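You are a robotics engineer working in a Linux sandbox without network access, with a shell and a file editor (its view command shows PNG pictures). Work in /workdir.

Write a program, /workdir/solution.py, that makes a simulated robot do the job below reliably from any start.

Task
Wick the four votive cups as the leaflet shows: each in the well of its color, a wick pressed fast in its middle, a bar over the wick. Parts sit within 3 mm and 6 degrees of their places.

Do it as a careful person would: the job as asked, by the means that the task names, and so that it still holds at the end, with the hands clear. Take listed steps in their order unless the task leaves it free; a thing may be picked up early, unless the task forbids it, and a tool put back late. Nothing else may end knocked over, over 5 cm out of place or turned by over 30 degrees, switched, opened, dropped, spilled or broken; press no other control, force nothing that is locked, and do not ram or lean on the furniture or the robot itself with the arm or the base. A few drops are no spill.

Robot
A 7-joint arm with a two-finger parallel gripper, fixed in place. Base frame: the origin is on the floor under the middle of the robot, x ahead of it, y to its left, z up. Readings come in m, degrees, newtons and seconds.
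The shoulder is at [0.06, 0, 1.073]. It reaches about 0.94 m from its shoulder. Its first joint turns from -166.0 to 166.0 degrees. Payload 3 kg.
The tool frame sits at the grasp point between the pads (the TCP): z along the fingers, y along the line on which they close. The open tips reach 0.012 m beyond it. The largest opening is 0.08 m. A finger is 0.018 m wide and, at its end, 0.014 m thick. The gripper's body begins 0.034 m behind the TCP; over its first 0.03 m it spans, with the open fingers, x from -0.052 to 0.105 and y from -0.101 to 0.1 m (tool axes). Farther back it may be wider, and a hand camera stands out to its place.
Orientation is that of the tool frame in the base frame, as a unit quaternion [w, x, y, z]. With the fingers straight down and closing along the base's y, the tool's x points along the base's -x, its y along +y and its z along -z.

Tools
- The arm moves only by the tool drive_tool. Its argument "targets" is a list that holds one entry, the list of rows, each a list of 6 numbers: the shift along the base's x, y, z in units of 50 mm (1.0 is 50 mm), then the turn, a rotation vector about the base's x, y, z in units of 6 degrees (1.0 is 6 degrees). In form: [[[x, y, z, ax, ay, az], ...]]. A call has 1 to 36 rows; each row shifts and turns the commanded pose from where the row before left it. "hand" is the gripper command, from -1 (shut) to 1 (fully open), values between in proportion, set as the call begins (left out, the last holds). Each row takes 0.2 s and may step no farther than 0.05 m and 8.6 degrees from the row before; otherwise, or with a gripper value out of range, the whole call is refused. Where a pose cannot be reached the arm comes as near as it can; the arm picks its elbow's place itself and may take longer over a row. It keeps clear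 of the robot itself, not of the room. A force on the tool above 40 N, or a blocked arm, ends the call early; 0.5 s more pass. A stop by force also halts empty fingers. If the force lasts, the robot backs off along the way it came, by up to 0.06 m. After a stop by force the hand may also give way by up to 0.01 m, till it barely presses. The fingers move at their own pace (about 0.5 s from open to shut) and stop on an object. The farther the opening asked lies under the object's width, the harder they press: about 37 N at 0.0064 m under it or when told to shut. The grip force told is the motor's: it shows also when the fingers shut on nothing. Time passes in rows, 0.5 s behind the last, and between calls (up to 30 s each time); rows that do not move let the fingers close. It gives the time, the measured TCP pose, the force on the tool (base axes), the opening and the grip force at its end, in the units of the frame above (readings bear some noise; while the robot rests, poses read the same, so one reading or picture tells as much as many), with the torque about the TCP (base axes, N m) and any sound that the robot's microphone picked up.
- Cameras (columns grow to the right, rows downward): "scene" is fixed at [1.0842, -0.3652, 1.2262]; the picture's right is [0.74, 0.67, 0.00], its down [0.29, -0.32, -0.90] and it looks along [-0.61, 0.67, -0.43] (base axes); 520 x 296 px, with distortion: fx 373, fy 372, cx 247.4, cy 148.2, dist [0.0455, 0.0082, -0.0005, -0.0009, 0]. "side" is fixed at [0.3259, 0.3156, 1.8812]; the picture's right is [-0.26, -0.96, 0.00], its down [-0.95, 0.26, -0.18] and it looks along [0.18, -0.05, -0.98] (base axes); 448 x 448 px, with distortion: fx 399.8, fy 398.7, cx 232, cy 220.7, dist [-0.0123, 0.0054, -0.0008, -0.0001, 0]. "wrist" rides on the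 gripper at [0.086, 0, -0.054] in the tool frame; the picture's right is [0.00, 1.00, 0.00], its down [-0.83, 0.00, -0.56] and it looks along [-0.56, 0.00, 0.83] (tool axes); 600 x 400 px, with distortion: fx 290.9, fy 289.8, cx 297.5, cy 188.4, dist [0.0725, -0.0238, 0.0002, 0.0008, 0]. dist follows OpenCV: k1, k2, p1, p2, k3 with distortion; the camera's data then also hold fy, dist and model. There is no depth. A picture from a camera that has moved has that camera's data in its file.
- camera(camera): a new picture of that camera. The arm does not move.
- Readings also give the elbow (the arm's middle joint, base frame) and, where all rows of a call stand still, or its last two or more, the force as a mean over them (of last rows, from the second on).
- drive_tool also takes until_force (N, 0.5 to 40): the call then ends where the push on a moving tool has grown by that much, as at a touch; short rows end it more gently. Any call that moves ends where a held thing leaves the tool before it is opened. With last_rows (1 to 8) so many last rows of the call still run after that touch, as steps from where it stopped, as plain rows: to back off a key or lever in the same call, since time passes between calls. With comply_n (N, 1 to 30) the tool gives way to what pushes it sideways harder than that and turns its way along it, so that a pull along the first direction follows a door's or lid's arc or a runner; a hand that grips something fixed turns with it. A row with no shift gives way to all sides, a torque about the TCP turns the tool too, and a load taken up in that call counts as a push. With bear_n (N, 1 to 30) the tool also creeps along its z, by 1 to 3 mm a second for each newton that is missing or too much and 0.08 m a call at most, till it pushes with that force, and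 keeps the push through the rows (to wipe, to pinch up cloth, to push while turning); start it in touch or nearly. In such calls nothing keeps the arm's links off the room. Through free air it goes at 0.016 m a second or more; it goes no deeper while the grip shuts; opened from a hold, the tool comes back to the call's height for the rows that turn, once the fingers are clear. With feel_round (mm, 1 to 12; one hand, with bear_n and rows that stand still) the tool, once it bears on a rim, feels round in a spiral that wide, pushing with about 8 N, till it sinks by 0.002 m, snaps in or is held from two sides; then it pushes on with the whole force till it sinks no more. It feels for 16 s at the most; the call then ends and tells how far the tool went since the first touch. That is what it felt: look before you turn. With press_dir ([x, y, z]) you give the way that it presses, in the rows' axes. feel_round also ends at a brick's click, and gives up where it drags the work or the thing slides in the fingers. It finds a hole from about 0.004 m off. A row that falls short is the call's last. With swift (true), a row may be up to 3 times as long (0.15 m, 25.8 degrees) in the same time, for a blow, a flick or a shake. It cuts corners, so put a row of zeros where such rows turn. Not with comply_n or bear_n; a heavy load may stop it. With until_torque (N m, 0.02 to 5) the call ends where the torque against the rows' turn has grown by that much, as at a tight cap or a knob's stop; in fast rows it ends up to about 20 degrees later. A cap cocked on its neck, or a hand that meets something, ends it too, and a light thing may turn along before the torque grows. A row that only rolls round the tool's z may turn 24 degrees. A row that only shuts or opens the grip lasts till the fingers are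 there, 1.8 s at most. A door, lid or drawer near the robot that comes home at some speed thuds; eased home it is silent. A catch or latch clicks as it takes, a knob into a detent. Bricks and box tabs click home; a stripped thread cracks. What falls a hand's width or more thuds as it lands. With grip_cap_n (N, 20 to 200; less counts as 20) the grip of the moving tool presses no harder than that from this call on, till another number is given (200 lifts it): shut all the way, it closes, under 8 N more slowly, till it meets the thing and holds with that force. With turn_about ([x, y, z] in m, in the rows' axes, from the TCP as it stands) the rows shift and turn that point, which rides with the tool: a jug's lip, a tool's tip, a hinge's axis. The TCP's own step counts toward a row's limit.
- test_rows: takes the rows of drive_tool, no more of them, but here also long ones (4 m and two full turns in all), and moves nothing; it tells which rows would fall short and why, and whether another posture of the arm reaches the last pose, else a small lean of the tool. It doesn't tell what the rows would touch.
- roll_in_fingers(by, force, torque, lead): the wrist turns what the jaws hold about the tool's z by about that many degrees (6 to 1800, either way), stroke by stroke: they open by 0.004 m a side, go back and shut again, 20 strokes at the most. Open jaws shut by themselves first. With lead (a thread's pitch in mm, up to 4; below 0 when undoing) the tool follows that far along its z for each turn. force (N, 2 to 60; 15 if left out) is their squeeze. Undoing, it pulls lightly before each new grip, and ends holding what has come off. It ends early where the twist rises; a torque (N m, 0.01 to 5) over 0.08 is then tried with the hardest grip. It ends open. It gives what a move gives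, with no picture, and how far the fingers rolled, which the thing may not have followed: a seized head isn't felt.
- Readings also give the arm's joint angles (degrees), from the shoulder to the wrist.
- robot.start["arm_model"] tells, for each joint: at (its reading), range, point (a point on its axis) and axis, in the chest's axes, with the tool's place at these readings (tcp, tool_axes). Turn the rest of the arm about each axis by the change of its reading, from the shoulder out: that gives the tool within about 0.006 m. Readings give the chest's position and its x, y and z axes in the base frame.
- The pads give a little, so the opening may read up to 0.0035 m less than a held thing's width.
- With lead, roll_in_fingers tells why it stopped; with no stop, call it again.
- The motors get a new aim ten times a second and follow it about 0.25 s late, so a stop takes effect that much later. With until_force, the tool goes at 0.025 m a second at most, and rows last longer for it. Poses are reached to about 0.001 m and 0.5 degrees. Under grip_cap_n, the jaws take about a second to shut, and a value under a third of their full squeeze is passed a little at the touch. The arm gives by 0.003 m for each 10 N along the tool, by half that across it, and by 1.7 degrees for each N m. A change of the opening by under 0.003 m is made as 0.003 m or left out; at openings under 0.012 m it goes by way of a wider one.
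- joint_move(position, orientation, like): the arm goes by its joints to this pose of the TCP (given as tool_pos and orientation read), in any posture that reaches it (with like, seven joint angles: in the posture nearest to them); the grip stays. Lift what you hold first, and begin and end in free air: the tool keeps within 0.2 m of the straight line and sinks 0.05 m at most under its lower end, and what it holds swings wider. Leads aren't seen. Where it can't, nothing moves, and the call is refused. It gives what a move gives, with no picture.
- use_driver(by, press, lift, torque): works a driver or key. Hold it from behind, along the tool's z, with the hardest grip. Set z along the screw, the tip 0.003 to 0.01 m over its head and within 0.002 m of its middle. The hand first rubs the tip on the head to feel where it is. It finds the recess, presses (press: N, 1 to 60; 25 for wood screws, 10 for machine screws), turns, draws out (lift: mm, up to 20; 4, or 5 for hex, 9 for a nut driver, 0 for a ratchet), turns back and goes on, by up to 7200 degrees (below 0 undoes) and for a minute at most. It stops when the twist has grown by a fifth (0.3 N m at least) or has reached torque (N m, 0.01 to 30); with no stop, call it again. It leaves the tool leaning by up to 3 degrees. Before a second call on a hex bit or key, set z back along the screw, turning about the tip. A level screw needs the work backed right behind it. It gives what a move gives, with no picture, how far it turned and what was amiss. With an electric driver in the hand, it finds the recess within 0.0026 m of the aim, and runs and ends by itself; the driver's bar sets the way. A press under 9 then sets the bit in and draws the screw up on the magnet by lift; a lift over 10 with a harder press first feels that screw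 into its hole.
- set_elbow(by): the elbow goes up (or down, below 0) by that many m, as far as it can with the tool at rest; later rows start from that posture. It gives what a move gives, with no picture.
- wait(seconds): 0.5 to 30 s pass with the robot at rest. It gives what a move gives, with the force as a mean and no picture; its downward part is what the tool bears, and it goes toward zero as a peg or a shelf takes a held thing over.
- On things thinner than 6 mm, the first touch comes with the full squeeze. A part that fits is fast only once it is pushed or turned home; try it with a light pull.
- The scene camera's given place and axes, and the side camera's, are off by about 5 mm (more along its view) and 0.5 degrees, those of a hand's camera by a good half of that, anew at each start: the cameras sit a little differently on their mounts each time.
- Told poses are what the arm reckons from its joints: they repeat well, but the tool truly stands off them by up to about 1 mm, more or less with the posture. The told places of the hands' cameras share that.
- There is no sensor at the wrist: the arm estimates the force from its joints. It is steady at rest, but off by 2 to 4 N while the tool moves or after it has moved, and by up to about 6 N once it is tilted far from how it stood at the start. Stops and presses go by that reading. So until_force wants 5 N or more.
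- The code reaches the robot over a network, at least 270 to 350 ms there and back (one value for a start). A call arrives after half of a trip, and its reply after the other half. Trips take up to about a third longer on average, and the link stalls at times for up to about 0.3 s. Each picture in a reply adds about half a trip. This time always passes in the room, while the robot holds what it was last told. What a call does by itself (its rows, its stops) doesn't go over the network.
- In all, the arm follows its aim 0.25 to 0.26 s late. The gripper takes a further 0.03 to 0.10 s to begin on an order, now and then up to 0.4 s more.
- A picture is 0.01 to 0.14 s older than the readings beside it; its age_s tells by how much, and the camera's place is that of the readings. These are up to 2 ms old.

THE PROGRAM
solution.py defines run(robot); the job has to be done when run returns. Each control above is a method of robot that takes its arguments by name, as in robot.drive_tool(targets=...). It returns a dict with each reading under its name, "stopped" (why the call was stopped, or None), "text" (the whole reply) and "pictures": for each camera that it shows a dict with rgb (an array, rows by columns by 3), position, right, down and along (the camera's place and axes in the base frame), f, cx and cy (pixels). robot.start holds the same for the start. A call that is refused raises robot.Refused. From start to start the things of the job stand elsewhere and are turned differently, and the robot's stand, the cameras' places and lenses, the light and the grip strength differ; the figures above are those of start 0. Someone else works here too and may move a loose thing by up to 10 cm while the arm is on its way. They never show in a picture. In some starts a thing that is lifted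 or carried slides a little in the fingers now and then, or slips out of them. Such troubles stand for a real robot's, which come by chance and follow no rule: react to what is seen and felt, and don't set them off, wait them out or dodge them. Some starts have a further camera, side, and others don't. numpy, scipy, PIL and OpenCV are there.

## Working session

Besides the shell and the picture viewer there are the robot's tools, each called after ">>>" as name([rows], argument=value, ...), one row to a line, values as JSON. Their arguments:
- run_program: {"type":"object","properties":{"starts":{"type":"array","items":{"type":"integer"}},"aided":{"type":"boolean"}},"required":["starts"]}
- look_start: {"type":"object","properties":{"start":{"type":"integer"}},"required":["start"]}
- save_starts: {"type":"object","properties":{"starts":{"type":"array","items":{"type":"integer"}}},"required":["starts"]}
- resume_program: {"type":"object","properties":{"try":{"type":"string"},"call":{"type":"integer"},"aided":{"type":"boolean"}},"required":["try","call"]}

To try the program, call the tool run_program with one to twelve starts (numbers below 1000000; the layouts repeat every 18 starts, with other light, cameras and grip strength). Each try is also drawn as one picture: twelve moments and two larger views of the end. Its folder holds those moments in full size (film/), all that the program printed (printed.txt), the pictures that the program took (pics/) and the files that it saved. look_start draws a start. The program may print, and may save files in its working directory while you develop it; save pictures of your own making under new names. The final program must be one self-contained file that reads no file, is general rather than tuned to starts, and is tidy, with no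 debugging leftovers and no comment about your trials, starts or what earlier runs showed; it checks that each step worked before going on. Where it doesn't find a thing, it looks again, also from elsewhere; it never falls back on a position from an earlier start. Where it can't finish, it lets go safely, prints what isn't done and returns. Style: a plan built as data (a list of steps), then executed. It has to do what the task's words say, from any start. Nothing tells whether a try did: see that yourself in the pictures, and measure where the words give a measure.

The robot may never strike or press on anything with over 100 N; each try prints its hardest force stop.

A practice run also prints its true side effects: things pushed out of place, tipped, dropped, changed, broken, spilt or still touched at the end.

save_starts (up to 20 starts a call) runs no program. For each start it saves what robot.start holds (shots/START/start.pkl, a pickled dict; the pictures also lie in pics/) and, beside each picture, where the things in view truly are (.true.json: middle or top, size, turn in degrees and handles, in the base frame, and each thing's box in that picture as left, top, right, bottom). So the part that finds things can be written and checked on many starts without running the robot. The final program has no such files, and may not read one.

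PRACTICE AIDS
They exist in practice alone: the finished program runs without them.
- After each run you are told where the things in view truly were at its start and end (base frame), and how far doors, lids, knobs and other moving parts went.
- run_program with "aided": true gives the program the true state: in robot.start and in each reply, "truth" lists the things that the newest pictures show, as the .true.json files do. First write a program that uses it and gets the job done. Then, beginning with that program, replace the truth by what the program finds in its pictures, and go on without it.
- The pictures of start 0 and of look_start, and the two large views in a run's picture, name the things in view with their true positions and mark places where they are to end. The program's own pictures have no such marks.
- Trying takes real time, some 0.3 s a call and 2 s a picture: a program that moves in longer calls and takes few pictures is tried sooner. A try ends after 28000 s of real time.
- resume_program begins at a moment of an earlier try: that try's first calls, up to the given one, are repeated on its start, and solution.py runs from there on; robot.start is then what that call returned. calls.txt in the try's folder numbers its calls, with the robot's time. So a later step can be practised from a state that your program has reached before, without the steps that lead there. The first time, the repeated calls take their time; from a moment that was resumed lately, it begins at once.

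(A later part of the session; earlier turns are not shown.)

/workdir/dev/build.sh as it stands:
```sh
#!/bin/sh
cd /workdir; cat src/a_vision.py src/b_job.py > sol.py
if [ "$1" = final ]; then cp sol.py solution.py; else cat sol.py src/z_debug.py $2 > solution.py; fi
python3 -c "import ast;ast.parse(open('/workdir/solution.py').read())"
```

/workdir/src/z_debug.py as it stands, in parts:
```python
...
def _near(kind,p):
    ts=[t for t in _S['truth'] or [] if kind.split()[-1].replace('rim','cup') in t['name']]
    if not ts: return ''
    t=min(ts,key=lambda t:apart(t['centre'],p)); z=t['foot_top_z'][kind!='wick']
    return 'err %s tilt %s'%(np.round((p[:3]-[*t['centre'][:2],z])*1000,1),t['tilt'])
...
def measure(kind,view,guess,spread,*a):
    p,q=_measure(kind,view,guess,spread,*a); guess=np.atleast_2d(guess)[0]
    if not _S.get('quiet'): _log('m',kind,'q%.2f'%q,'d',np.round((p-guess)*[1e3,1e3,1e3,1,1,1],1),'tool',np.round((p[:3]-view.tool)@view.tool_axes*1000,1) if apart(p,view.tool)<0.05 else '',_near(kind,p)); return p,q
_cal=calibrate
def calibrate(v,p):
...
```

>>> run_program(starts=[120,121,122,123,124,125,126,127,128,129,130,131], aided=true)

```text
start 120: the program ran to its end; ended at 209 s after 100 calls; force stops 0; side effects: none; picture: runs/043_start120/film.png
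truly, at the start (base frame, m): pouring plate middle [0.016, 0.619, 0.75], turned -79.0 degrees; white votive cup middle [-0.274, 0.671, 0.766], turned 142.0 degrees; votive wick middle [0.156, 0.679, 0.777], turned 160.0 degrees; centering bar middle [0.273, 0.581, 0.747], turned -15.0 degrees; green votive cup middle [-0.153, 0.484, 0.766], turned 32.0 degrees; votive wick middle [0.261, 0.635, 0.777], turned 6.0 degrees; centering bar middle [0.251, 0.496, 0.747], turned 56.0 degrees; blue votive cup middle [-0.309, 0.47, 0.766], turned -48.0 degrees; votive wick middle [0.317, 0.661, 0.777], turned 14.0 degrees; centering bar middle [0.345, 0.546, 0.747], turned 102.0 degrees; red votive cup middle [-0.169, 0.577, 0.766], turned -145.0 degrees; votive wick middle [0.362, 0.657, 0.777], turned -164.0 degrees; centering bar middle [0.438, 0.592, 0.747], turned 46.0 degrees
truly, at the end (base frame, m): pouring plate middle [0.016, 0.619, 0.75], turned -79.0 degrees; white votive cup middle [0.004, 0.748, 0.778], turned 33.0 degrees; votive wick middle [0.156, 0.679, 0.777], turned 160.0 degrees; centering bar middle [0.273, 0.581, 0.747], turned -15.0 degrees; green votive cup middle [0.02, 0.662, 0.778], turned -110.0 degrees; votive wick middle [0.261, 0.635, 0.777], turned 6.0 degrees; centering bar middle [0.251, 0.496, 0.747], turned 56.0 degrees; blue votive cup middle [-0.019, 0.563, 0.786], turned -171.0 degrees; votive wick middle [0.317, 0.661, 0.777], turned 14.0 degrees; centering bar middle [0.345, 0.546, 0.747], turned 102.0 degrees; red votive cup middle [-0.169, 0.577, 0.766], turned -145.0 degrees; votive wick middle [0.362, 0.657, 0.777], turned -164.0 degrees; centering bar middle [0.438, 0.592, 0.747], turned 46.0 degrees
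truly, parts that move: blue mailer right inner wall turns from 90 (shut) to 0 (open) degrees: 0 at the start, 0 to 0 on the way, 0 at the end
green cup: the cup slipped out of the fingers
blue cup: the cup slipped out of the fingers
", line 1007, in look_for_dropped
    for seen in find_dropped(free, kind, colour, floor):
                ~~~~~~~~~~~~^^^^^^^^^^^^^^^^^^^^^^^^^^^
  File "solution.py", line 606, in find_dropped
    pose, quality = recognise(kind, view, place, floor, yaws[overhead.index(place)] + STRIP_TWISTS[kind])
                    ~~~~~~~~~^^^^^^^^^^^^^^^^^^^^^^^^^^^^^^^^^^^^^^^^^^^^^^^^^^^^^^^^^^^^^^^^^^^^^^^^^^^^
  File "solution.py", line 593, in recognise
    pose, quality = measure(kind, view, guesses, FALLEN, (0.009, 0.009, 0))
    ^^^^^^^^^^^^^
TypeError: cannot unpack non-iterable NoneType object

start 121: the program ran to its end; ended at 238 s after 116 calls; force stops 0; side effects: none; picture: runs/043_start121/film.png
truly, at the start (base frame, m): pouring plate middle [0.431, 0.484, 0.75], turned 46.0 degrees; white votive cup middle [0.168, 0.582, 0.766], turned -126.0 degrees; votive wick middle [0.69, 0.404, 0.777], turned 168.0 degrees; centering bar middle [0.506, 0.363, 0.747], turned 65.0 degrees; green votive cup middle [0.248, 0.5, 0.766], turned -122.0 degrees; votive wick middle [0.739, 0.222, 0.777], turned -13.0 degrees; centering bar middle [0.743, 0.372, 0.747], turned -162.0 degrees; blue votive cup middle [0.381, 0.763, 0.766], turned 67.0 degrees; votive wick middle [0.631, 0.27, 0.777], turned -73.0 degrees; centering bar middle [0.625, 0.121, 0.747], turned 78.0 degrees; red votive cup middle [0.286, 0.645, 0.766], turned -47.0 degrees; votive wick middle [0.722, 0.114, 0.777], turned -175.0 degrees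; centering bar middle [0.773, 0.152, 0.747], turned 175.0 degrees
truly, at the end (base frame, m): pouring plate middle [0.431, 0.484, 0.75], turned 46.0 degrees; white votive cup middle [0.333, 0.401, 0.778], turned -66.0 degrees; votive wick middle [0.69, 0.404, 0.777], turned 168.0 degrees; centering bar middle [0.506, 0.363, 0.747], turned 65.0 degrees; green votive cup middle [0.392, 0.462, 0.778], turned -56.0 degrees; votive wick middle [0.739, 0.222, 0.777], turned -13.0 degrees; centering bar middle [0.743, 0.372, 0.747], turned -162.0 degrees; blue votive cup middle [0.339, 0.58, 0.768], turned -117.0 degrees; votive wick middle [0.631, 0.27, 0.777], turned -73.0 degrees; centering bar middle [0.625, 0.121, 0.747], turned 78.0 degrees; red votive cup middle [0.286, 0.645, 0.766], turned -47.0 degrees; votive wick middle [0.722, 0.114, 0.777], turned -175.0 degrees; centering bar middle [0.773, 0.152, 0.747], turned 175.0 degrees; leaflet middle [0.748, 0.647, 0.873], turned -50.0 degrees
truly, parts that move: blue mailer right inner wall turns from 90 (shut) to 0 (open) degrees: 0 at the start, 0 to 0 on the way, 0 at the end
green cup: the cup slipped out of the fingers
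blue cup: the cup slipped out of the fingers
", line 1007, in look_for_dropped
    for seen in find_dropped(free, kind, colour, floor):
                ~~~~~~~~~~~~^^^^^^^^^^^^^^^^^^^^^^^^^^^
  File "solution.py", line 606, in find_dropped
    pose, quality = recognise(kind, view, place, floor, yaws[overhead.index(place)] + STRIP_TWISTS[kind])
                    ~~~~~~~~~^^^^^^^^^^^^^^^^^^^^^^^^^^^^^^^^^^^^^^^^^^^^^^^^^^^^^^^^^^^^^^^^^^^^^^^^^^^^
  File "solution.py", line 593, in recognise
    pose, quality = measure(kind, view, guesses, FALLEN, (0.009, 0.009, 0))
    ^^^^^^^^^^^^^
TypeError: cannot unpack non-iterable NoneType object

start 122: the program ran to its end; ended at 159 s after 73 calls; force stops 0; side effects: none; picture: runs/043_start122/film.png
truly, at the start (base frame, m): pouring plate middle [0.314, 0.509, 0.75], turned -94.0 degrees; white votive cup middle [0.055, 0.381, 0.766], turned -141.0 degrees; votive wick middle [0.48, 0.561, 0.777], turned -14.0 degrees; centering bar middle [0.466, 0.478, 0.747], turned -43.0 degrees; green votive cup middle [0.126, 0.502, 0.766], turned -54.0 degrees; votive wick middle [0.519, 0.601, 0.777], turned -11.0 degrees; centering bar middle [0.593, 0.513, 0.747], turned 83.0 degrees; blue votive cup middle [-0.115, 0.622, 0.766], turned 120.0 degrees; votive wick middle [0.607, 0.696, 0.777], turned -14.0 degrees; centering bar middle [0.548, 0.409, 0.747], turned 85.0 degrees; red votive cup middle [-0.06, 0.371, 0.766], turned -66.0 degrees; votive wick middle [0.718, 0.456, 0.777], turned 4.0 degrees; centering bar middle [0.639, 0.372, 0.747], turned 51.0 degrees
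truly, at the end (base frame, m): pouring plate middle [0.314, 0.509, 0.75], turned -94.0 degrees; white votive cup middle [0.336, 0.636, 0.778], turned 124.0 degrees; votive wick middle [0.48, 0.561, 0.777], turned -14.0 degrees; centering bar middle [0.466, 0.478, 0.747], turned -43.0 degrees; green votive cup middle [0.147, 0.521, 0.768], turned -22.0 degrees; votive wick middle [0.519, 0.601, 0.777], turned -11.0 degrees; centering bar middle [0.593, 0.513, 0.747], turned 83.0 degrees; blue votive cup middle [-0.115, 0.622, 0.766], turned 120.0 degrees; votive wick middle [0.607, 0.696, 0.777], turned -14.0 degrees; centering bar middle [0.548, 0.409, 0.747], turned 85.0 degrees; red votive cup middle [-0.06, 0.371, 0.766], turned -66.0 degrees; votive wick middle [0.718, 0.456, 0.777], turned 4.0 degrees; centering bar middle [0.639, 0.372, 0.747], turned 51.0 degrees
truly, parts that move: blue mailer right inner wall turns from 90 (shut) to 0 (open) degrees: 0 at the start, 0 to 0 on the way, 0 at the end
green cup: the cup slipped out of the fingers
", line 1007, in look_for_dropped
    for seen in find_dropped(free, kind, colour, floor):
                ~~~~~~~~~~~~^^^^^^^^^^^^^^^^^^^^^^^^^^^
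  File "solution.py", line 606, in find_dropped
    pose, quality = recognise(kind, view, place, floor, yaws[overhead.index(place)] + STRIP_TWISTS[kind])
                    ~~~~~~~~~^^^^^^^^^^^^^^^^^^^^^^^^^^^^^^^^^^^^^^^^^^^^^^^^^^^^^^^^^^^^^^^^^^^^^^^^^^^^
  File "solution.py", line 593, in recognise
    pose, quality = measure(kind, view, guesses, FALLEN, (0.009, 0.009, 0))
    ^^^^^^^^^^^^^
TypeError: cannot unpack non-iterable NoneType object

start 123: the program ran to its end; ended at 151 s after 73 calls; force stops 0; side effects: none; picture: runs/043_start123/film.png
truly, at the start (base frame, m): pouring plate middle [0.232, 0.592, 0.75], turned -4.0 degrees; white votive cup middle [0.232, 0.45, 0.766], turned -153.0 degrees; votive wick middle [0.452, 0.592, 0.777], turned -13.0 degrees; centering bar middle [0.318, 0.74, 0.747], turned 49.0 degrees; green votive cup middle [-0.201, 0.566, 0.766], turned 82.0 degrees; votive wick middle [0.498, 0.616, 0.777], turned 16.0 degrees; centering bar middle [0.518, 0.549, 0.747], turned 121.0 degrees; blue votive cup middle [-0.076, 0.729, 0.766], turned 24.0 degrees; votive wick middle [0.608, 0.652, 0.777], turned -11.0 degrees; centering bar middle [0.54, 0.435, 0.747], turned 88.0 degrees; red votive cup middle [0.117, 0.429, 0.766], turned 116.0 degrees; votive wick middle [0.653, 0.628, 0.777], turned -140.0 degrees; centering bar middle [0.645, 0.471, 0.747], turned 131.0 degrees
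truly, at the end (base frame, m): pouring plate middle [0.232, 0.591, 0.75], turned -4.0 degrees; white votive cup middle [0.104, 0.613, 0.778], turned -139.0 degrees; votive wick middle [0.452, 0.592, 0.777], turned -13.0 degrees; centering bar middle [0.318, 0.74, 0.747], turned 49.0 degrees; green votive cup middle [-0.215, 0.503, 0.768], turned 156.0 degrees; votive wick middle [0.498, 0.616, 0.777], turned 16.0 degrees; centering bar middle [0.518, 0.549, 0.747], turned 121.0 degrees; blue votive cup middle [-0.076, 0.729, 0.766], turned 24.0 degrees; votive wick middle [0.608, 0.652, 0.777], turned -11.0 degrees; centering bar middle [0.54, 0.435, 0.747], turned 88.0 degrees; red votive cup middle [0.117, 0.429, 0.766], turned 116.0 degrees; votive wick middle [0.653, 0.628, 0.777], turned -140.0 degrees; centering bar middle [0.645, 0.471, 0.747], turned 131.0 degrees; match pack middle [-0.32, 0.6, 0.748], turned 0.0 degrees; sealed travel tin middle [-0.32, 0.49, 0.75], turned 0.0 degrees; blue mailer right inner wall middle [-0.433, 0.5, 0.741], turned to 0.0 degrees (shut 90.0, open 0.0)
truly, parts that move: blue mailer right inner wall turns from 90 (shut) to 0 (open) degrees: 0 at the start, 0 to 0 on the way, 0 at the end
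green cup: the cup slipped out of the fingers
green cup: the cup slipped out of the fingers
", line 1007, in look_for_dropped
    for seen in find_dropped(free, kind, colour, floor):
                ~~~~~~~~~~~~^^^^^^^^^^^^^^^^^^^^^^^^^^^
  File "solution.py", line 606, in find_dropped
    pose, quality = recognise(kind, view, place, floor, yaws[overhead.index(place)] + STRIP_TWISTS[kind])
                    ~~~~~~~~~^^^^^^^^^^^^^^^^^^^^^^^^^^^^^^^^^^^^^^^^^^^^^^^^^^^^^^^^^^^^^^^^^^^^^^^^^^^^
  File "solution.py", line 593, in recognise
    pose, quality = measure(kind, view, guesses, FALLEN, (0.009, 0.009, 0))
    ^^^^^^^^^^^^^
TypeError: cannot unpack non-iterable NoneType object

start 124: the program ran to its end; ended at 211 s after 108 calls; force stops 0; side effects: none; picture: runs/043_start124/film.png
truly, at the start (base frame, m): pouring plate middle [0.029, 0.636, 0.75], turned -20.0 degrees; white votive cup middle [-0.184, 0.426, 0.766], turned -134.0 degrees; votive wick middle [0.292, 0.631, 0.777], turned -153.0 degrees; centering bar middle [0.317, 0.711, 0.747], turned 36.0 degrees; green votive cup middle [0.182, 0.433, 0.766], turned -7.0 degrees; votive wick middle [0.336, 0.575, 0.777], turned 3.0 degrees; centering bar middle [0.318, 0.517, 0.747], turned 19.0 degrees; blue votive cup middle [-0.071, 0.46, 0.766], turned 106.0 degrees; votive wick middle [0.438, 0.499, 0.777], turned -75.0 degrees; centering bar middle [0.34, 0.431, 0.747], turned 116.0 degrees; red votive cup middle [-0.336, 0.619, 0.766], turned -125.0 degrees; votive wick middle [0.436, 0.629, 0.777], turned 145.0 degrees; centering bar middle [0.42, 0.429, 0.747], turned 89.0 degrees
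truly, at the end (base frame, m): pouring plate middle [0.029, 0.636, 0.75], turned -20.0 degrees; white votive cup middle [-0.089, 0.69, 0.778], turned 176.0 degrees; votive wick middle [0.292, 0.631, 0.777], turned -153.0 degrees; centering bar middle [0.317, 0.711, 0.747], turned 36.0 degrees; green votive cup middle [-0.007, 0.662, 0.778], turned -9.0 degrees; votive wick middle [0.336, 0.575, 0.777], turned 3.0 degrees; centering bar middle [0.318, 0.517, 0.747], turned 19.0 degrees; blue votive cup middle [0.029, 0.51, 0.768], turned 160.0 degrees; votive wick middle [0.438, 0.499, 0.777], turned -75.0 degrees; centering bar middle [0.34, 0.431, 0.747], turned 116.0 degrees; red votive cup middle [-0.336, 0.619, 0.766], turned -125.0 degrees; votive wick middle [0.436, 0.629, 0.777], turned 145.0 degrees; centering bar middle [0.42, 0.429, 0.747], turned 89.0 degrees; leaflet middle [-0.048, 0.86, 0.873], turned 0.0 degrees
green cup: the cup slipped out of the fingers
blue cup: the cup slipped out of the fingers
", line 1007, in look_for_dropped
    for seen in find_dropped(free, kind, colour, floor):
                ~~~~~~~~~~~~^^^^^^^^^^^^^^^^^^^^^^^^^^^
  File "solution.py", line 606, in find_dropped
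    pose, quality = recognise(kind, view, place, floor, yaws[overhead.index(place)] + STRIP_TWISTS[kind])
                    ~~~~~~~~~^^^^^^^^^^^^^^^^^^^^^^^^^^^^^^^^^^^^^^^^^^^^^^^^^^^^^^^^^^^^^^^^^^^^^^^^^^^^
  File "solution.py", line 593, in recognise
    pose, quality = measure(kind, view, guesses, FALLEN, (0.009, 0.009, 0))
    ^^^^^^^^^^^^^
TypeError: cannot unpack non-iterable NoneType object

start 125: the program ran to its end; ended at 248 s after 131 calls; force stops 0; side effects: none; picture: runs/043_start125/film.png
truly, at the start (base frame, m): pouring plate middle [0.188, 0.715, 0.75], turned -5.0 degrees; white votive cup middle [0.026, 0.554, 0.766], turned -26.0 degrees; votive wick middle [0.344, 0.6, 0.777], turned 6.0 degrees; centering bar middle [0.325, 0.501, 0.747], turned -173.0 degrees; green votive cup middle [0.166, 0.536, 0.766], turned -82.0 degrees; votive wick middle [0.398, 0.744, 0.777], turned -20.0 degrees; centering bar middle [0.467, 0.583, 0.747], turned 122.0 degrees; blue votive cup middle [-0.067, 0.758, 0.766], turned -103.0 degrees; votive wick middle [0.444, 0.764, 0.777], turned 19.0 degrees; centering bar middle [0.472, 0.478, 0.747], turned 100.0 degrees; red votive cup middle [-0.2, 0.47, 0.766], turned -63.0 degrees; votive wick middle [0.489, 0.735, 0.777], turned -83.0 degrees; centering bar middle [0.533, 0.548, 0.747], turned 87.0 degrees
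truly, at the end (base frame, m): pouring plate middle [0.188, 0.715, 0.75], turned -5.0 degrees; white votive cup middle [0.06, 0.738, 0.778], turned -30.0 degrees; votive wick middle [0.344, 0.6, 0.777], turned 6.0 degrees; centering bar middle [0.325, 0.501, 0.747], turned -173.0 degrees; green votive cup middle [0.147, 0.731, 0.778], turned -70.0 degrees; votive wick middle [0.398, 0.744, 0.777], turned -20.0 degrees; centering bar middle [0.467, 0.583, 0.747], turned 122.0 degrees; blue votive cup middle [0.228, 0.669, 0.786], turned -112.0 degrees; votive wick middle [0.444, 0.764, 0.777], turned 19.0 degrees; centering bar middle [0.472, 0.478, 0.747], turned 100.0 degrees; red votive cup middle [-0.2, 0.47, 0.766], turned -63.0 degrees; votive wick middle [0.489, 0.735, 0.777], turned -83.0 degrees; centering bar middle [0.533, 0.548, 0.747], turned 87.0 degrees; leaflet middle [0.202, 0.954, 0.873], turned 4.0 degrees
truly, parts that move: blue mailer right inner wall turns from 90 (shut) to 0 (open) degrees: 0 at the start, 0 to 0 on the way, 0 at the end
green cup: the cup slipped out of the fingers
blue cup: the cup slipped out of the fingers
", line 1007, in look_for_dropped
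    for seen in find_dropped(free, kind, colour, floor):
                ~~~~~~~~~~~~^^^^^^^^^^^^^^^^^^^^^^^^^^^
  File "solution.py", line 606, in find_dropped
    pose, quality = recognise(kind, view, place, floor, yaws[overhead.index(place)] + STRIP_TWISTS[kind])
                    ~~~~~~~~~^^^^^^^^^^^^^^^^^^^^^^^^^^^^^^^^^^^^^^^^^^^^^^^^^^^^^^^^^^^^^^^^^^^^^^^^^^^^
  File "solution.py", line 593, in recognise
    pose, quality = measure(kind, view, guesses, FALLEN, (0.009, 0.009, 0))
    ^^^^^^^^^^^^^
TypeError: cannot unpack non-iterable NoneType object

start 126: the program ran to its end; ended at 119 s after 56 calls; force stops 0; side effects: none; picture: runs/043_start126/film.png
truly, at the start (base frame, m): pouring plate middle [0.602, 0.407, 0.75], turned 94.0 degrees; white votive cup middle [0.293, 0.68, 0.766], turned 23.0 degrees; votive wick middle [0.762, 0.277, 0.777], turned -44.0 degrees; centering bar middle [0.657, 0.154, 0.747], turned 17.0 degrees; green votive cup middle [0.422, 0.274, 0.766], turned -146.0 degrees; votive wick middle [0.798, 0.257, 0.777], turned -55.0 degrees; centering bar middle [0.862, 0.343, 0.747], turned 164.0 degrees; blue votive cup middle [0.44, 0.625, 0.766], turned -111.0 degrees; votive wick middle [0.838, 0.134, 0.777], turned -11.0 degrees; centering bar middle [0.725, 0.007, 0.747], turned 51.0 degrees; red votive cup middle [0.284, 0.474, 0.766], turned -29.0 degrees; votive wick middle [0.801, 0.091, 0.777], turned -57.0 degrees; centering bar middle [0.689, 0.107, 0.747], turned 54.0 degrees
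truly, at the end (base frame, m): pouring plate middle [0.602, 0.407, 0.75], turned 94.0 degrees; white votive cup middle [0.6, 0.277, 0.778], turned -49.0 degrees; votive wick middle [0.762, 0.277, 0.777], turned -44.0 degrees; centering bar middle [0.657, 0.154, 0.747], turned 17.0 degrees; green votive cup middle [0.436, 0.282, 0.768], turned -60.0 degrees; votive wick middle [0.798, 0.257, 0.777], turned -55.0 degrees; centering bar middle [0.862, 0.343, 0.747], turned 164.0 degrees; blue votive cup middle [0.44, 0.625, 0.766], turned -111.0 degrees; votive wick middle [0.838, 0.134, 0.777], turned -11.0 degrees; centering bar middle [0.725, 0.007, 0.747], turned 51.0 degrees; red votive cup middle [0.284, 0.474, 0.766], turned -29.0 degrees; votive wick middle [0.801, 0.091, 0.777], turned -57.0 degrees; centering bar middle [0.689, 0.107, 0.747], turned 54.0 degrees
truly, parts that move: blue mailer right inner wall turns from 90 (shut) to 0 (open) degrees: 0 at the start, 0 to 0 on the way, 0 at the end
green cup: the cup slipped out of the fingers
", line 1007, in look_for_dropped
    for seen in find_dropped(free, kind, colour, floor):
                ~~~~~~~~~~~~^^^^^^^^^^^^^^^^^^^^^^^^^^^
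  File "solution.py", line 606, in find_dropped
    pose, quality = recognise(kind, view, place, floor, yaws[overhead.index(place)] + STRIP_TWISTS[kind])
                    ~~~~~~~~~^^^^^^^^^^^^^^^^^^^^^^^^^^^^^^^^^^^^^^^^^^^^^^^^^^^^^^^^^^^^^^^^^^^^^^^^^^^^
  File "solution.py", line 593, in recognise
    pose, quality = measure(kind, view, guesses, FALLEN, (0.009, 0.009, 0))
    ^^^^^^^^^^^^^
TypeError: cannot unpack non-iterable NoneType object

start 127: the program ran to its end; ended at 293 s after 141 calls; force stops 0; side effects: none; picture: runs/043_start127/film.png
truly, at the start (base frame, m): pouring plate middle [0.224, 0.479, 0.75], turned -130.0 degrees; white votive cup middle [0.128, 0.672, 0.766], turned -86.0 degrees; votive wick middle [0.578, 0.399, 0.777], turned -22.0 degrees; centering bar middle [0.453, 0.48, 0.747], turned -45.0 degrees; green votive cup middle [0.154, 0.803, 0.766], turned -5.0 degrees; votive wick middle [0.625, 0.368, 0.777], turned -28.0 degrees; centering bar middle [0.722, 0.366, 0.747], turned 42.0 degrees; blue votive cup middle [-0.039, 0.611, 0.766], turned -92.0 degrees; votive wick middle [0.593, 0.172, 0.777], turned -70.0 degrees; centering bar middle [0.425, 0.089, 0.747], turned 67.0 degrees; red votive cup middle [0.072, 0.534, 0.766], turned -33.0 degrees; votive wick middle [0.518, 0.182, 0.777], turned -34.0 degrees; centering bar middle [0.446, 0.202, 0.747], turned 10.0 degrees; leaflet middle [0.463, 0.701, 0.873], turned -36.0 degrees
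truly, at the end (base frame, m): pouring plate middle [0.224, 0.479, 0.75], turned -130.0 degrees; white votive cup middle [0.315, 0.572, 0.778], turned -19.0 degrees; votive wick middle [0.578, 0.399, 0.777], turned -22.0 degrees; centering bar middle [0.453, 0.48, 0.747], turned -45.0 degrees; green votive cup middle [0.26, 0.506, 0.778], turned 22.0 degrees; votive wick middle [0.625, 0.368, 0.777], turned -28.0 degrees; centering bar middle [0.722, 0.366, 0.747], turned 42.0 degrees; blue votive cup middle [0.18, 0.464, 0.786], turned -57.0 degrees; votive wick middle [0.593, 0.172, 0.777], turned -70.0 degrees; centering bar middle [0.425, 0.089, 0.747], turned 67.0 degrees; red votive cup middle [0.072, 0.534, 0.766], turned -33.0 degrees; votive wick middle [0.518, 0.182, 0.777], turned -34.0 degrees; centering bar middle [0.446, 0.202, 0.747], turned 10.0 degrees; leaflet middle [0.463, 0.701, 0.873], turned -36.0 degrees
truly, parts that move: blue mailer right inner wall turns from 90 (shut) to 0 (open) degrees: 0 at the start, 0 to 0 on the way, 0 at the end
green cup: the cup slipped out of the fingers
blue cup: the cup slipped out of the fingers
", line 1007, in look_for_dropped
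    for seen in find_dropped(free, kind, colour, floor):
                ~~~~~~~~~~~~^^^^^^^^^^^^^^^^^^^^^^^^^^^
  File "solution.py", line 606, in find_dropped
    pose, quality = recognise(kind, view, place, floor, yaws[overhead.index(place)] + STRIP_TWISTS[kind])
                    ~~~~~~~~~^^^^^^^^^^^^^^^^^^^^^^^^^^^^^^^^^^^^^^^^^^^^^^^^^^^^^^^^^^^^^^^^^^^^^^^^^^^^
  File "solution.py", line 593, in recognise
    pose, quality = measure(kind, view, guesses, FALLEN, (0.009, 0.009, 0))
    ^^^^^^^^^^^^^
TypeError: cannot unpack non-iterable NoneType object

start 128: the program ran to its end; ended at 118 s after 57 calls; force stops 0; side effects: none; picture: runs/043_start128/film.png
truly, at the start (base frame, m): pouring plate middle [0.31, 0.586, 0.75], turned -139.0 degrees; white votive cup middle [0.185, 0.658, 0.766], turned -85.0 degrees; votive wick middle [0.48, 0.448, 0.777], turned 171.0 degrees; centering bar middle [0.407, 0.47, 0.747], turned 150.0 degrees; green votive cup middle [0.11, 0.576, 0.766], turned 19.0 degrees; votive wick middle [0.541, 0.441, 0.777], turned 87.0 degrees; centering bar middle [0.617, 0.508, 0.747], turned -142.0 degrees; blue votive cup middle [0.028, 0.644, 0.766], turned 163.0 degrees; votive wick middle [0.721, 0.342, 0.777], turned -60.0 degrees; centering bar middle [0.67, 0.463, 0.747], turned -103.0 degrees; red votive cup middle [0.109, 0.736, 0.766], turned 79.0 degrees; votive wick middle [0.693, 0.29, 0.777], turned -7.0 degrees; centering bar middle [0.518, 0.128, 0.747], turned 28.0 degrees
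truly, at the end (base frame, m): pouring plate middle [0.31, 0.586, 0.75], turned -139.0 degrees; white votive cup middle [0.414, 0.663, 0.778], turned -29.0 degrees; votive wick middle [0.48, 0.448, 0.777], turned 171.0 degrees; centering bar middle [0.407, 0.47, 0.747], turned 150.0 degrees; green votive cup middle [0.106, 0.582, 0.768], turned 30.0 degrees; votive wick middle [0.541, 0.441, 0.777], turned 87.0 degrees; centering bar middle [0.617, 0.508, 0.747], turned -142.0 degrees; blue votive cup middle [0.028, 0.644, 0.766], turned 163.0 degrees; votive wick middle [0.721, 0.342, 0.777], turned -60.0 degrees; centering bar middle [0.67, 0.463, 0.747], turned -103.0 degrees; red votive cup middle [0.109, 0.736, 0.766], turned 79.0 degrees; votive wick middle [0.693, 0.29, 0.777], turned -7.0 degrees; centering bar middle [0.518, 0.128, 0.747], turned 28.0 degrees
green cup: the cup slipped out of the fingers
", line 1007, in look_for_dropped
    for seen in find_dropped(free, kind, colour, floor):
                ~~~~~~~~~~~~^^^^^^^^^^^^^^^^^^^^^^^^^^^
  File "solution.py", line 606, in find_dropped
    pose, quality = recognise(kind, view, place, floor, yaws[overhead.index(place)] + STRIP_TWISTS[kind])
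                    ~~~~~~~~~^^^^^^^^^^^^^^^^^^^^^^^^^^^^^^^^^^^^^^^^^^^^^^^^^^^^^^^^^^^^^^^^^^^^^^^^^^^^
  File "solution.py", line 593, in recognise
    pose, quality = measure(kind, view, guesses, FALLEN, (0.009, 0.009, 0))
    ^^^^^^^^^^^^^
TypeError: cannot unpack non-iterable NoneType object

start 129: the program ran to its end; ended at 252 s after 129 calls; force stops 0; side effects: none; picture: runs/043_start129/film.png
truly, at the start (base frame, m): pouring plate middle [0.444, 0.598, 0.75], turned 124.0 degrees; white votive cup middle [0.101, 0.637, 0.766], turned -91.0 degrees; votive wick middle [0.569, 0.375, 0.777], turned 154.0 degrees; centering bar middle [0.429, 0.342, 0.747], turned -171.0 degrees; green votive cup middle [0.254, 0.508, 0.766], turned -152.0 degrees; votive wick middle [0.694, 0.447, 0.777], turned -36.0 degrees; centering bar middle [0.666, 0.337, 0.747], turned -168.0 degrees; blue votive cup middle [0.228, 0.752, 0.766], turned -94.0 degrees; votive wick middle [0.741, 0.241, 0.777], turned -167.0 degrees; centering bar middle [0.66, 0.198, 0.747], turned -142.0 degrees; red votive cup middle [0.356, 0.409, 0.766], turned -79.0 degrees; votive wick middle [0.815, 0.212, 0.777], turned -158.0 degrees; centering bar middle [0.793, 0.305, 0.747], turned 82.0 degrees
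truly, at the end (base frame, m): pouring plate middle [0.444, 0.598, 0.75], turned 124.0 degrees; white votive cup middle [0.505, 0.484, 0.778], turned -134.0 degrees; votive wick middle [0.569, 0.375, 0.777], turned 154.0 degrees; centering bar middle [0.429, 0.342, 0.747], turned -171.0 degrees; green votive cup middle [0.458, 0.555, 0.778], turned 172.0 degrees; votive wick middle [0.694, 0.447, 0.777], turned -36.0 degrees; centering bar middle [0.666, 0.337, 0.747], turned -168.0 degrees; blue votive cup middle [0.394, 0.618, 0.786], turned -136.0 degrees; votive wick middle [0.741, 0.241, 0.777], turned -167.0 degrees; centering bar middle [0.66, 0.198, 0.747], turned -142.0 degrees; red votive cup middle [0.356, 0.409, 0.766], turned -79.0 degrees; votive wick middle [0.815, 0.212, 0.777], turned -158.0 degrees; centering bar middle [0.793, 0.305, 0.747], turned 82.0 degrees; leaflet middle [0.609, 0.74, 0.873], turned -43.0 degrees
truly, parts that move: blue mailer right inner wall turns from 90 (shut) to 0 (open) degrees: 0 at the start, 0 to 0 on the way, 0 at the end; blue mailer right front ear turns from 90 (shut) to 0 (open) degrees: -0 at the start, -0 to -0 on the way, -0 at the end
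green cup: the cup slipped out of the fingers
blue cup: the cup slipped out of the fingers
", line 1007, in look_for_dropped
    for seen in find_dropped(free, kind, colour, floor):
                ~~~~~~~~~~~~^^^^^^^^^^^^^^^^^^^^^^^^^^^
  File "solution.py", line 606, in find_dropped
    pose, quality = recognise(kind, view, place, floor, yaws[overhead.index(place)] + STRIP_TWISTS[kind])
                    ~~~~~~~~~^^^^^^^^^^^^^^^^^^^^^^^^^^^^^^^^^^^^^^^^^^^^^^^^^^^^^^^^^^^^^^^^^^^^^^^^^^^^
  File "solution.py", line 593, in recognise
    pose, quality = measure(kind, view, guesses, FALLEN, (0.009, 0.009, 0))
    ^^^^^^^^^^^^^
TypeError: cannot unpack non-iterable NoneType object

start 130: the program ran to its end; ended at 120 s after 56 calls; force stops 0; side effects: none; picture: runs/043_start130/film.png
truly, at the start (base frame, m): pouring plate middle [0.012, 0.654, 0.75], turned 1.0 degrees; white votive cup middle [-0.153, 0.51, 0.766], turned 112.0 degrees; votive wick middle [0.274, 0.728, 0.777], turned 17.0 degrees; centering bar middle [0.361, 0.532, 0.747], turned 109.0 degrees; green votive cup middle [0.261, 0.593, 0.766], turned -113.0 degrees; votive wick middle [0.299, 0.528, 0.777], turned -14.0 degrees; centering bar middle [0.389, 0.724, 0.747], turned 25.0 degrees; blue votive cup middle [-0.056, 0.419, 0.766], turned 61.0 degrees; votive wick middle [0.439, 0.579, 0.777], turned 26.0 degrees; centering bar middle [0.433, 0.412, 0.747], turned 128.0 degrees; red votive cup middle [0.1, 0.507, 0.766], turned -19.0 degrees; votive wick middle [0.534, 0.517, 0.777], turned 75.0 degrees; centering bar middle [0.543, 0.405, 0.747], turned 93.0 degrees
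truly, at the end (base frame, m): pouring plate middle [0.012, 0.654, 0.75], turned 1.0 degrees; white votive cup middle [-0.118, 0.664, 0.778], turned 97.0 degrees; votive wick middle [0.274, 0.728, 0.777], turned 17.0 degrees; centering bar middle [0.361, 0.532, 0.747], turned 109.0 degrees; green votive cup middle [0.258, 0.595, 0.768], turned -121.0 degrees; votive wick middle [0.299, 0.528, 0.777], turned -14.0 degrees; centering bar middle [0.389, 0.724, 0.747], turned 25.0 degrees; blue votive cup middle [-0.056, 0.419, 0.766], turned 61.0 degrees; votive wick middle [0.439, 0.579, 0.777], turned 26.0 degrees; centering bar middle [0.433, 0.412, 0.747], turned 128.0 degrees; red votive cup middle [0.1, 0.507, 0.766], turned -19.0 degrees; votive wick middle [0.534, 0.517, 0.777], turned 75.0 degrees; centering bar middle [0.543, 0.405, 0.747], turned 93.0 degrees; leaflet middle [0.252, 0.874, 0.873], turned -2.0 degrees
truly, parts that move: blue mailer right inner wall turns from 90 (shut) to 0 (open) degrees: 0 at the start, 0 to 0 on the way, 0 at the end
green cup: the cup slipped out of the fingers
", line 1007, in look_for_dropped
    for seen in find_dropped(free, kind, colour, floor):
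                ~~~~~~~~~~~~^^^^^^^^^^^^^^^^^^^^^^^^^^^
  File "solution.py", line 606, in find_dropped
    pose, quality = recognise(kind, view, place, floor, yaws[overhead.index(place)] + STRIP_TWISTS[kind])
                    ~~~~~~~~~^^^^^^^^^^^^^^^^^^^^^^^^^^^^^^^^^^^^^^^^^^^^^^^^^^^^^^^^^^^^^^^^^^^^^^^^^^^^
  File "solution.py", line 593, in recognise
    pose, quality = measure(kind, view, guesses, FALLEN, (0.009, 0.009, 0))
    ^^^^^^^^^^^^^
TypeError: cannot unpack non-iterable NoneType object

start 131: the program ran to its end; ended at 190 s after 94 calls; force stops 0; side effects: none; picture: runs/043_start131/film.png
truly, at the start (base frame, m): pouring plate middle [0.165, 0.588, 0.75], turned -165.0 degrees; white votive cup middle [-0.24, 0.633, 0.766], turned 113.0 degrees; votive wick middle [0.309, 0.722, 0.777], turned -15.0 degrees; centering bar middle [0.415, 0.502, 0.747], turned 90.0 degrees; green votive cup middle [-0.125, 0.729, 0.766], turned -5.0 degrees; votive wick middle [0.408, 0.68, 0.777], turned 7.0 degrees; centering bar middle [0.473, 0.764, 0.747], turned -55.0 degrees; blue votive cup middle [-0.302, 0.519, 0.766], turned 59.0 degrees; votive wick middle [0.408, 0.642, 0.777], turned -3.0 degrees; centering bar middle [0.468, 0.554, 0.747], turned -66.0 degrees; red votive cup middle [-0.085, 0.543, 0.766], turned -169.0 degrees; votive wick middle [0.455, 0.657, 0.777], turned -35.0 degrees; centering bar middle [0.518, 0.46, 0.747], turned 110.0 degrees
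truly, at the end (base frame, m): pouring plate middle [0.165, 0.588, 0.75], turned -165.0 degrees; white votive cup middle [0.293, 0.61, 0.778], turned 98.0 degrees; votive wick middle [0.309, 0.722, 0.777], turned -15.0 degrees; centering bar middle [0.415, 0.502, 0.747], turned 90.0 degrees; green votive cup middle [0.21, 0.588, 0.778], turned 9.0 degrees; votive wick middle [0.408, 0.68, 0.777], turned 7.0 degrees; centering bar middle [0.473, 0.764, 0.747], turned -55.0 degrees; blue votive cup middle [0.123, 0.584, 0.786], turned 44.0 degrees; votive wick middle [0.408, 0.642, 0.777], turned -3.0 degrees; centering bar middle [0.468, 0.554, 0.747], turned -66.0 degrees; red votive cup middle [-0.085, 0.543, 0.766], turned -169.0 degrees; votive wick middle [0.455, 0.657, 0.777], turned -35.0 degrees; centering bar middle [0.518, 0.46, 0.747], turned 110.0 degrees; leaflet middle [0.154, 0.907, 0.873], turned 9.0 degrees
truly, parts that move: blue mailer right inner wall turns from 90 (shut) to 0 (open) degrees: 0 at the start, 0 to 0 on the way, 0 at the end
green cup: the cup slipped out of the fingers
blue cup: the cup slipped out of the fingers
", line 1007, in look_for_dropped
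    for seen in find_dropped(free, kind, colour, floor):
                ~~~~~~~~~~~~^^^^^^^^^^^^^^^^^^^^^^^^^^^
  File "solution.py", line 606, in find_dropped
    pose, quality = recognise(kind, view, place, floor, yaws[overhead.index(place)] + STRIP_TWISTS[kind])
                    ~~~~~~~~~^^^^^^^^^^^^^^^^^^^^^^^^^^^^^^^^^^^^^^^^^^^^^^^^^^^^^^^^^^^^^^^^^^^^^^^^^^^^
  File "solution.py", line 593, in recognise
    pose, quality = measure(kind, view, guesses, FALLEN, (0.009, 0.009, 0))
    ^^^^^^^^^^^^^
TypeError: cannot unpack non-iterable NoneType object
```

```bash
cd /workdir && python3 - <<'E'
p='src/z_debug.py'; s=open(p).read()
s=s.replace("_near(kind,p)); return p,q","_near(kind,p))\n    return p,q"); open(p,'w').write(s)
E
sh dev/build.sh x dev/drop.py; grep -n "return p,q" solution.py; sed -n 520,620p src/a_vision.py; grep -h -A8 DROP runs/043_start120/out.txt | cut -c1-220 | head -50
```

```text
1586:    return p,q
    if kind == "held cup":
        sides = [arc(CUP_RADIUS - 0.0003, 12, middle=front + side * 82, half=22) for side in (-1, 1)]
        return [(view.unmasked(), posed(join(foot, arc(CUP_BORE, 48, middle=front, half=105), *sides), pose), 0)]
    flanks = [CUP_RADIUS * unit(front + side * half) for side in (-1, 1)]
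    if pose[4] < 45:
        return [(view, posed(join(foot, RIM_EDGES, *[line(x - 0.046 * UP, x - 0.012 * UP, 12) for x in flanks]), pose), 0)]
    base = -CUP_HEIGHT * UP
    near_end = RIM_EDGES[:, ::3] if eye[2] > MIDDLE["cup"] else arc(CUP_BASE, 48, base)
    return [(view, posed(join(near_end, arc(CUP_RADIUS, 24, middle=front, half=half), arc(CUP_BASE, 24, base, front, half),
                              *[line(x - 0.046 * UP, x, 24) for x in flanks]), pose), 0)]


def measure(kind, view, guesses, spread, search=(0.004, 0.004, 0), reaches=CLOSE_REACHES):
    """A thing's exact pose near one of the guesses, and how well it fits; search spans the tool's level x, y and up."""
    heading, found = bearing(view.tool_axes[:, 1]) - 90, []
    for guess in np.atleast_2d(guesses):
        step = 1.5 * view.pixel(guess[:3])
        offsets = grid(*[step * np.arange(-(span // step), span // step + 1) for span in search]) @ turn([0, 0, heading]).T
        scores = -np.linalg.norm(offsets, axis=1) * 5
        for seen, shape, width in outline(kind, view, guess):
            scores += (seen.rod_score if width else seen.edge_score)(shifted(shape[:, ::2], offsets))
        found.append((scores.max(), guess + np.r_[offsets[scores.argmax()], 0, 0, 0]))
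    likeliest = sorted(found, key=lambda pair: -pair[0])[:3]
    return max((fit(lambda pose: outline(kind, view, pose), guess, spread, reaches) for _, guess in likeliest),
               key=lambda pair: pair[1])


def calibrate(views, plate):
    """The camera's mount and the plate's pose that make all views of the plate agree, and how well they do."""
    def model(values):
        for view in views:
            view.remount(values[:6])
        return [(view, posed(PLATE_EDGES, values[6:]), 0) for view in views]

    def misses(change):
        pixels = [view.project(shape[0]) for view, shape, _ in model(guess + change * spread)]
        return np.r_[np.concatenate([(now - mark)[view.usable(mark)][::8].ravel()
                                     for view, now, mark in zip(views, pixels, marks)]), change]

    guess = np.r_[np.zeros(6), plate]
    spread = np.array([0.004] * 3 + [0.4] * 3 + [0.005, 0.005, 0, 1, 0, 0])
    alone = [measure("plate", view, plate, [0.005, 0.005, 0.005, 1, 0.5, 0.5], (0.022, 0.022, 0), (6, 4, 3, 2, 2))[0]
             for view, _, _ in model(guess)]
    marks = [view.project(carry(PLATE_EDGES[0], pose)) for view, pose in zip(views, alone)]
    rough = guess + least_squares(misses, np.zeros(12), loss="cauchy").x * spread
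    values, quality = fit(model, rough, spread, (4, 3, 2, 1.5, 1.5, 1.5))
    return values[:6], values[6:], quality


def has_risen(rim, before, after):
    """Whether the cup with this rim is higher in the later view, by what its pixels match best."""
    radii = np.linspace(CUP_BORE - 0.001, CUP_RADIUS + 0.001, 6)
    points = np.concatenate([arc(radius, 90, rim[:3])[0] for radius in radii])
    points = points[before.shows(points) & after.shows(points)]
    shifts = grid(*[np.linspace(-0.002, 0.002, 9)] * 2, np.linspace(-0.001, 0.005, 13))
    misfit = np.abs(after.colours(points + shifts[:, None]) - before.colours(points)).mean((1, 2))
    return bool(misfit[shifts[:, 2] < 0.0007].min() > 1.15 * misfit[shifts[:, 2] > 0.0013].min())


# ----------------------------------------------------------------------------------------------- things that have fallen

STRIPS = {"cup": (0.045, 2 * CUP_RADIUS), "wick": (WICK_HEIGHT - 0.005, WICK_WIDTH), "bar": (BAR_LENGTH, BAR_HEIGHT)}
STRIP_TWISTS = {"cup": np.arange(0, 360, 12), "wick": np.array([88, 92, 268, 272]), "bar": np.array([-2, 2, 178, 182])}
TINTS = {"wick": (0, 0, 1), "bar": (2, 0, -1), "white": (-1, 0, 1.3), "green": (-1, 1, 0), "blue": (-1, 0, 1),
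         "red": (1, -1, 0)}
FALLEN = [0.003, 0.003, 0.0005, 4, 0.3, 0]


def recognise(kind, view, place, floor, yaws):
    """The likeliest way in which a part rests near the place, and how well that fits."""
    found = []
    for lean in RESTING_LEANS[kind]:
        guesses = [resting(kind, place, floor, yaw, lean) for yaw in (yaws if lean or kind == "bar" else yaws[:1])]
        pose, quality = measure(kind, view, guesses, FALLEN, (0.009, 0.009, 0))
        found.append((pose, quality + (0.12 if lean == 180 else 0)))  # an underside has faint edges
    return max(found, key=lambda pair: pair[1])


def find_dropped(view, kind, colour, floor):
    """Parts that have come to rest on this floor, any way up; they show as strips of their own tint."""
    overhead = Overhead(view, floor + {"cup": CUP_RADIUS, "wick": 0.005, "bar": 0.012}[kind])
    scores, yaws = overhead.strips(TINTS[colour or kind], *STRIPS[kind])
    parts = []
    for place, clearness in overhead.peaks(scores, 0.25, 0.02, 8):
        shade = np.median(view.colours(arc(STRIPS[kind][1] / 4, 24, place)[0]), 0)
        if colour_name(shade) in ([colour] if colour else ["white", None]):
            pose, quality = recognise(kind, view, place, floor, yaws[overhead.index(place)] + STRIP_TWISTS[kind])
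            parts.append(Part(kind, pose, quality, colour))
    return [part for part in parts if part.score > 0.6 and view.shows(part.surface()).mean() > 0.7]
 116.5 #56   DROP topple cup [ -0.1047   0.5529   0.9308  71.6238 -59.6122]
 118.4 #57 PRINT green cup: the cup slipped out of the fingers
 120.0 #58 > seat_cup green
 120.0 #58   > search [-0.1047  0.5529  0.9308]
 123.1 #60     stock + <cup green [-0.1215  0.5016  0.792   0.    ] l0 s0.84 m0> -
 123.1 #60   > approach <cup green [-0.1215  0.5016  0.792   0.    ] l0 s0.84 m0> <g 120+0 t0+0 h(0, 0, -0.012) w0.056>
 126.5 #62     m cup q0.85 d [-0.3  0.3 -0.1 -0.   0.   0. ] tool [ 1.1  0.8 88.4] err [ 0.2 -0.8 -0.1] tilt 0
 126.5 #62     m cup q0.34 d [ -4.   48.2   0.  178.9  -0.    0. ] tool [-19.7  -7.  112.6] err [ -3.6  21.1 -24.2] tilt 0
 126.5 #62     = rests_otherwise <cup green [-0.1215  0.5009  0.792   0.    ] l0 s0.87 m0>  -> False
--
 198.8 #95   DROP plate cup [-0.02    0.5704  0.8956 11.2502 -0.1253]
 200.7 #96 PRINT blue cup: the cup slipped out of the fingers
 203.7 #98 > seat_cup blue
 203.7 #98   > search [-0.0198  0.5701  0.925 ]
 207.8 #100 Traceback (most recent call last):
  File "solution.py", line 1621, in run
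    try: _run(_R(robot))
         ~~~~^^^^^^^^^^^
  File "solution.py", line 1538, in run
```

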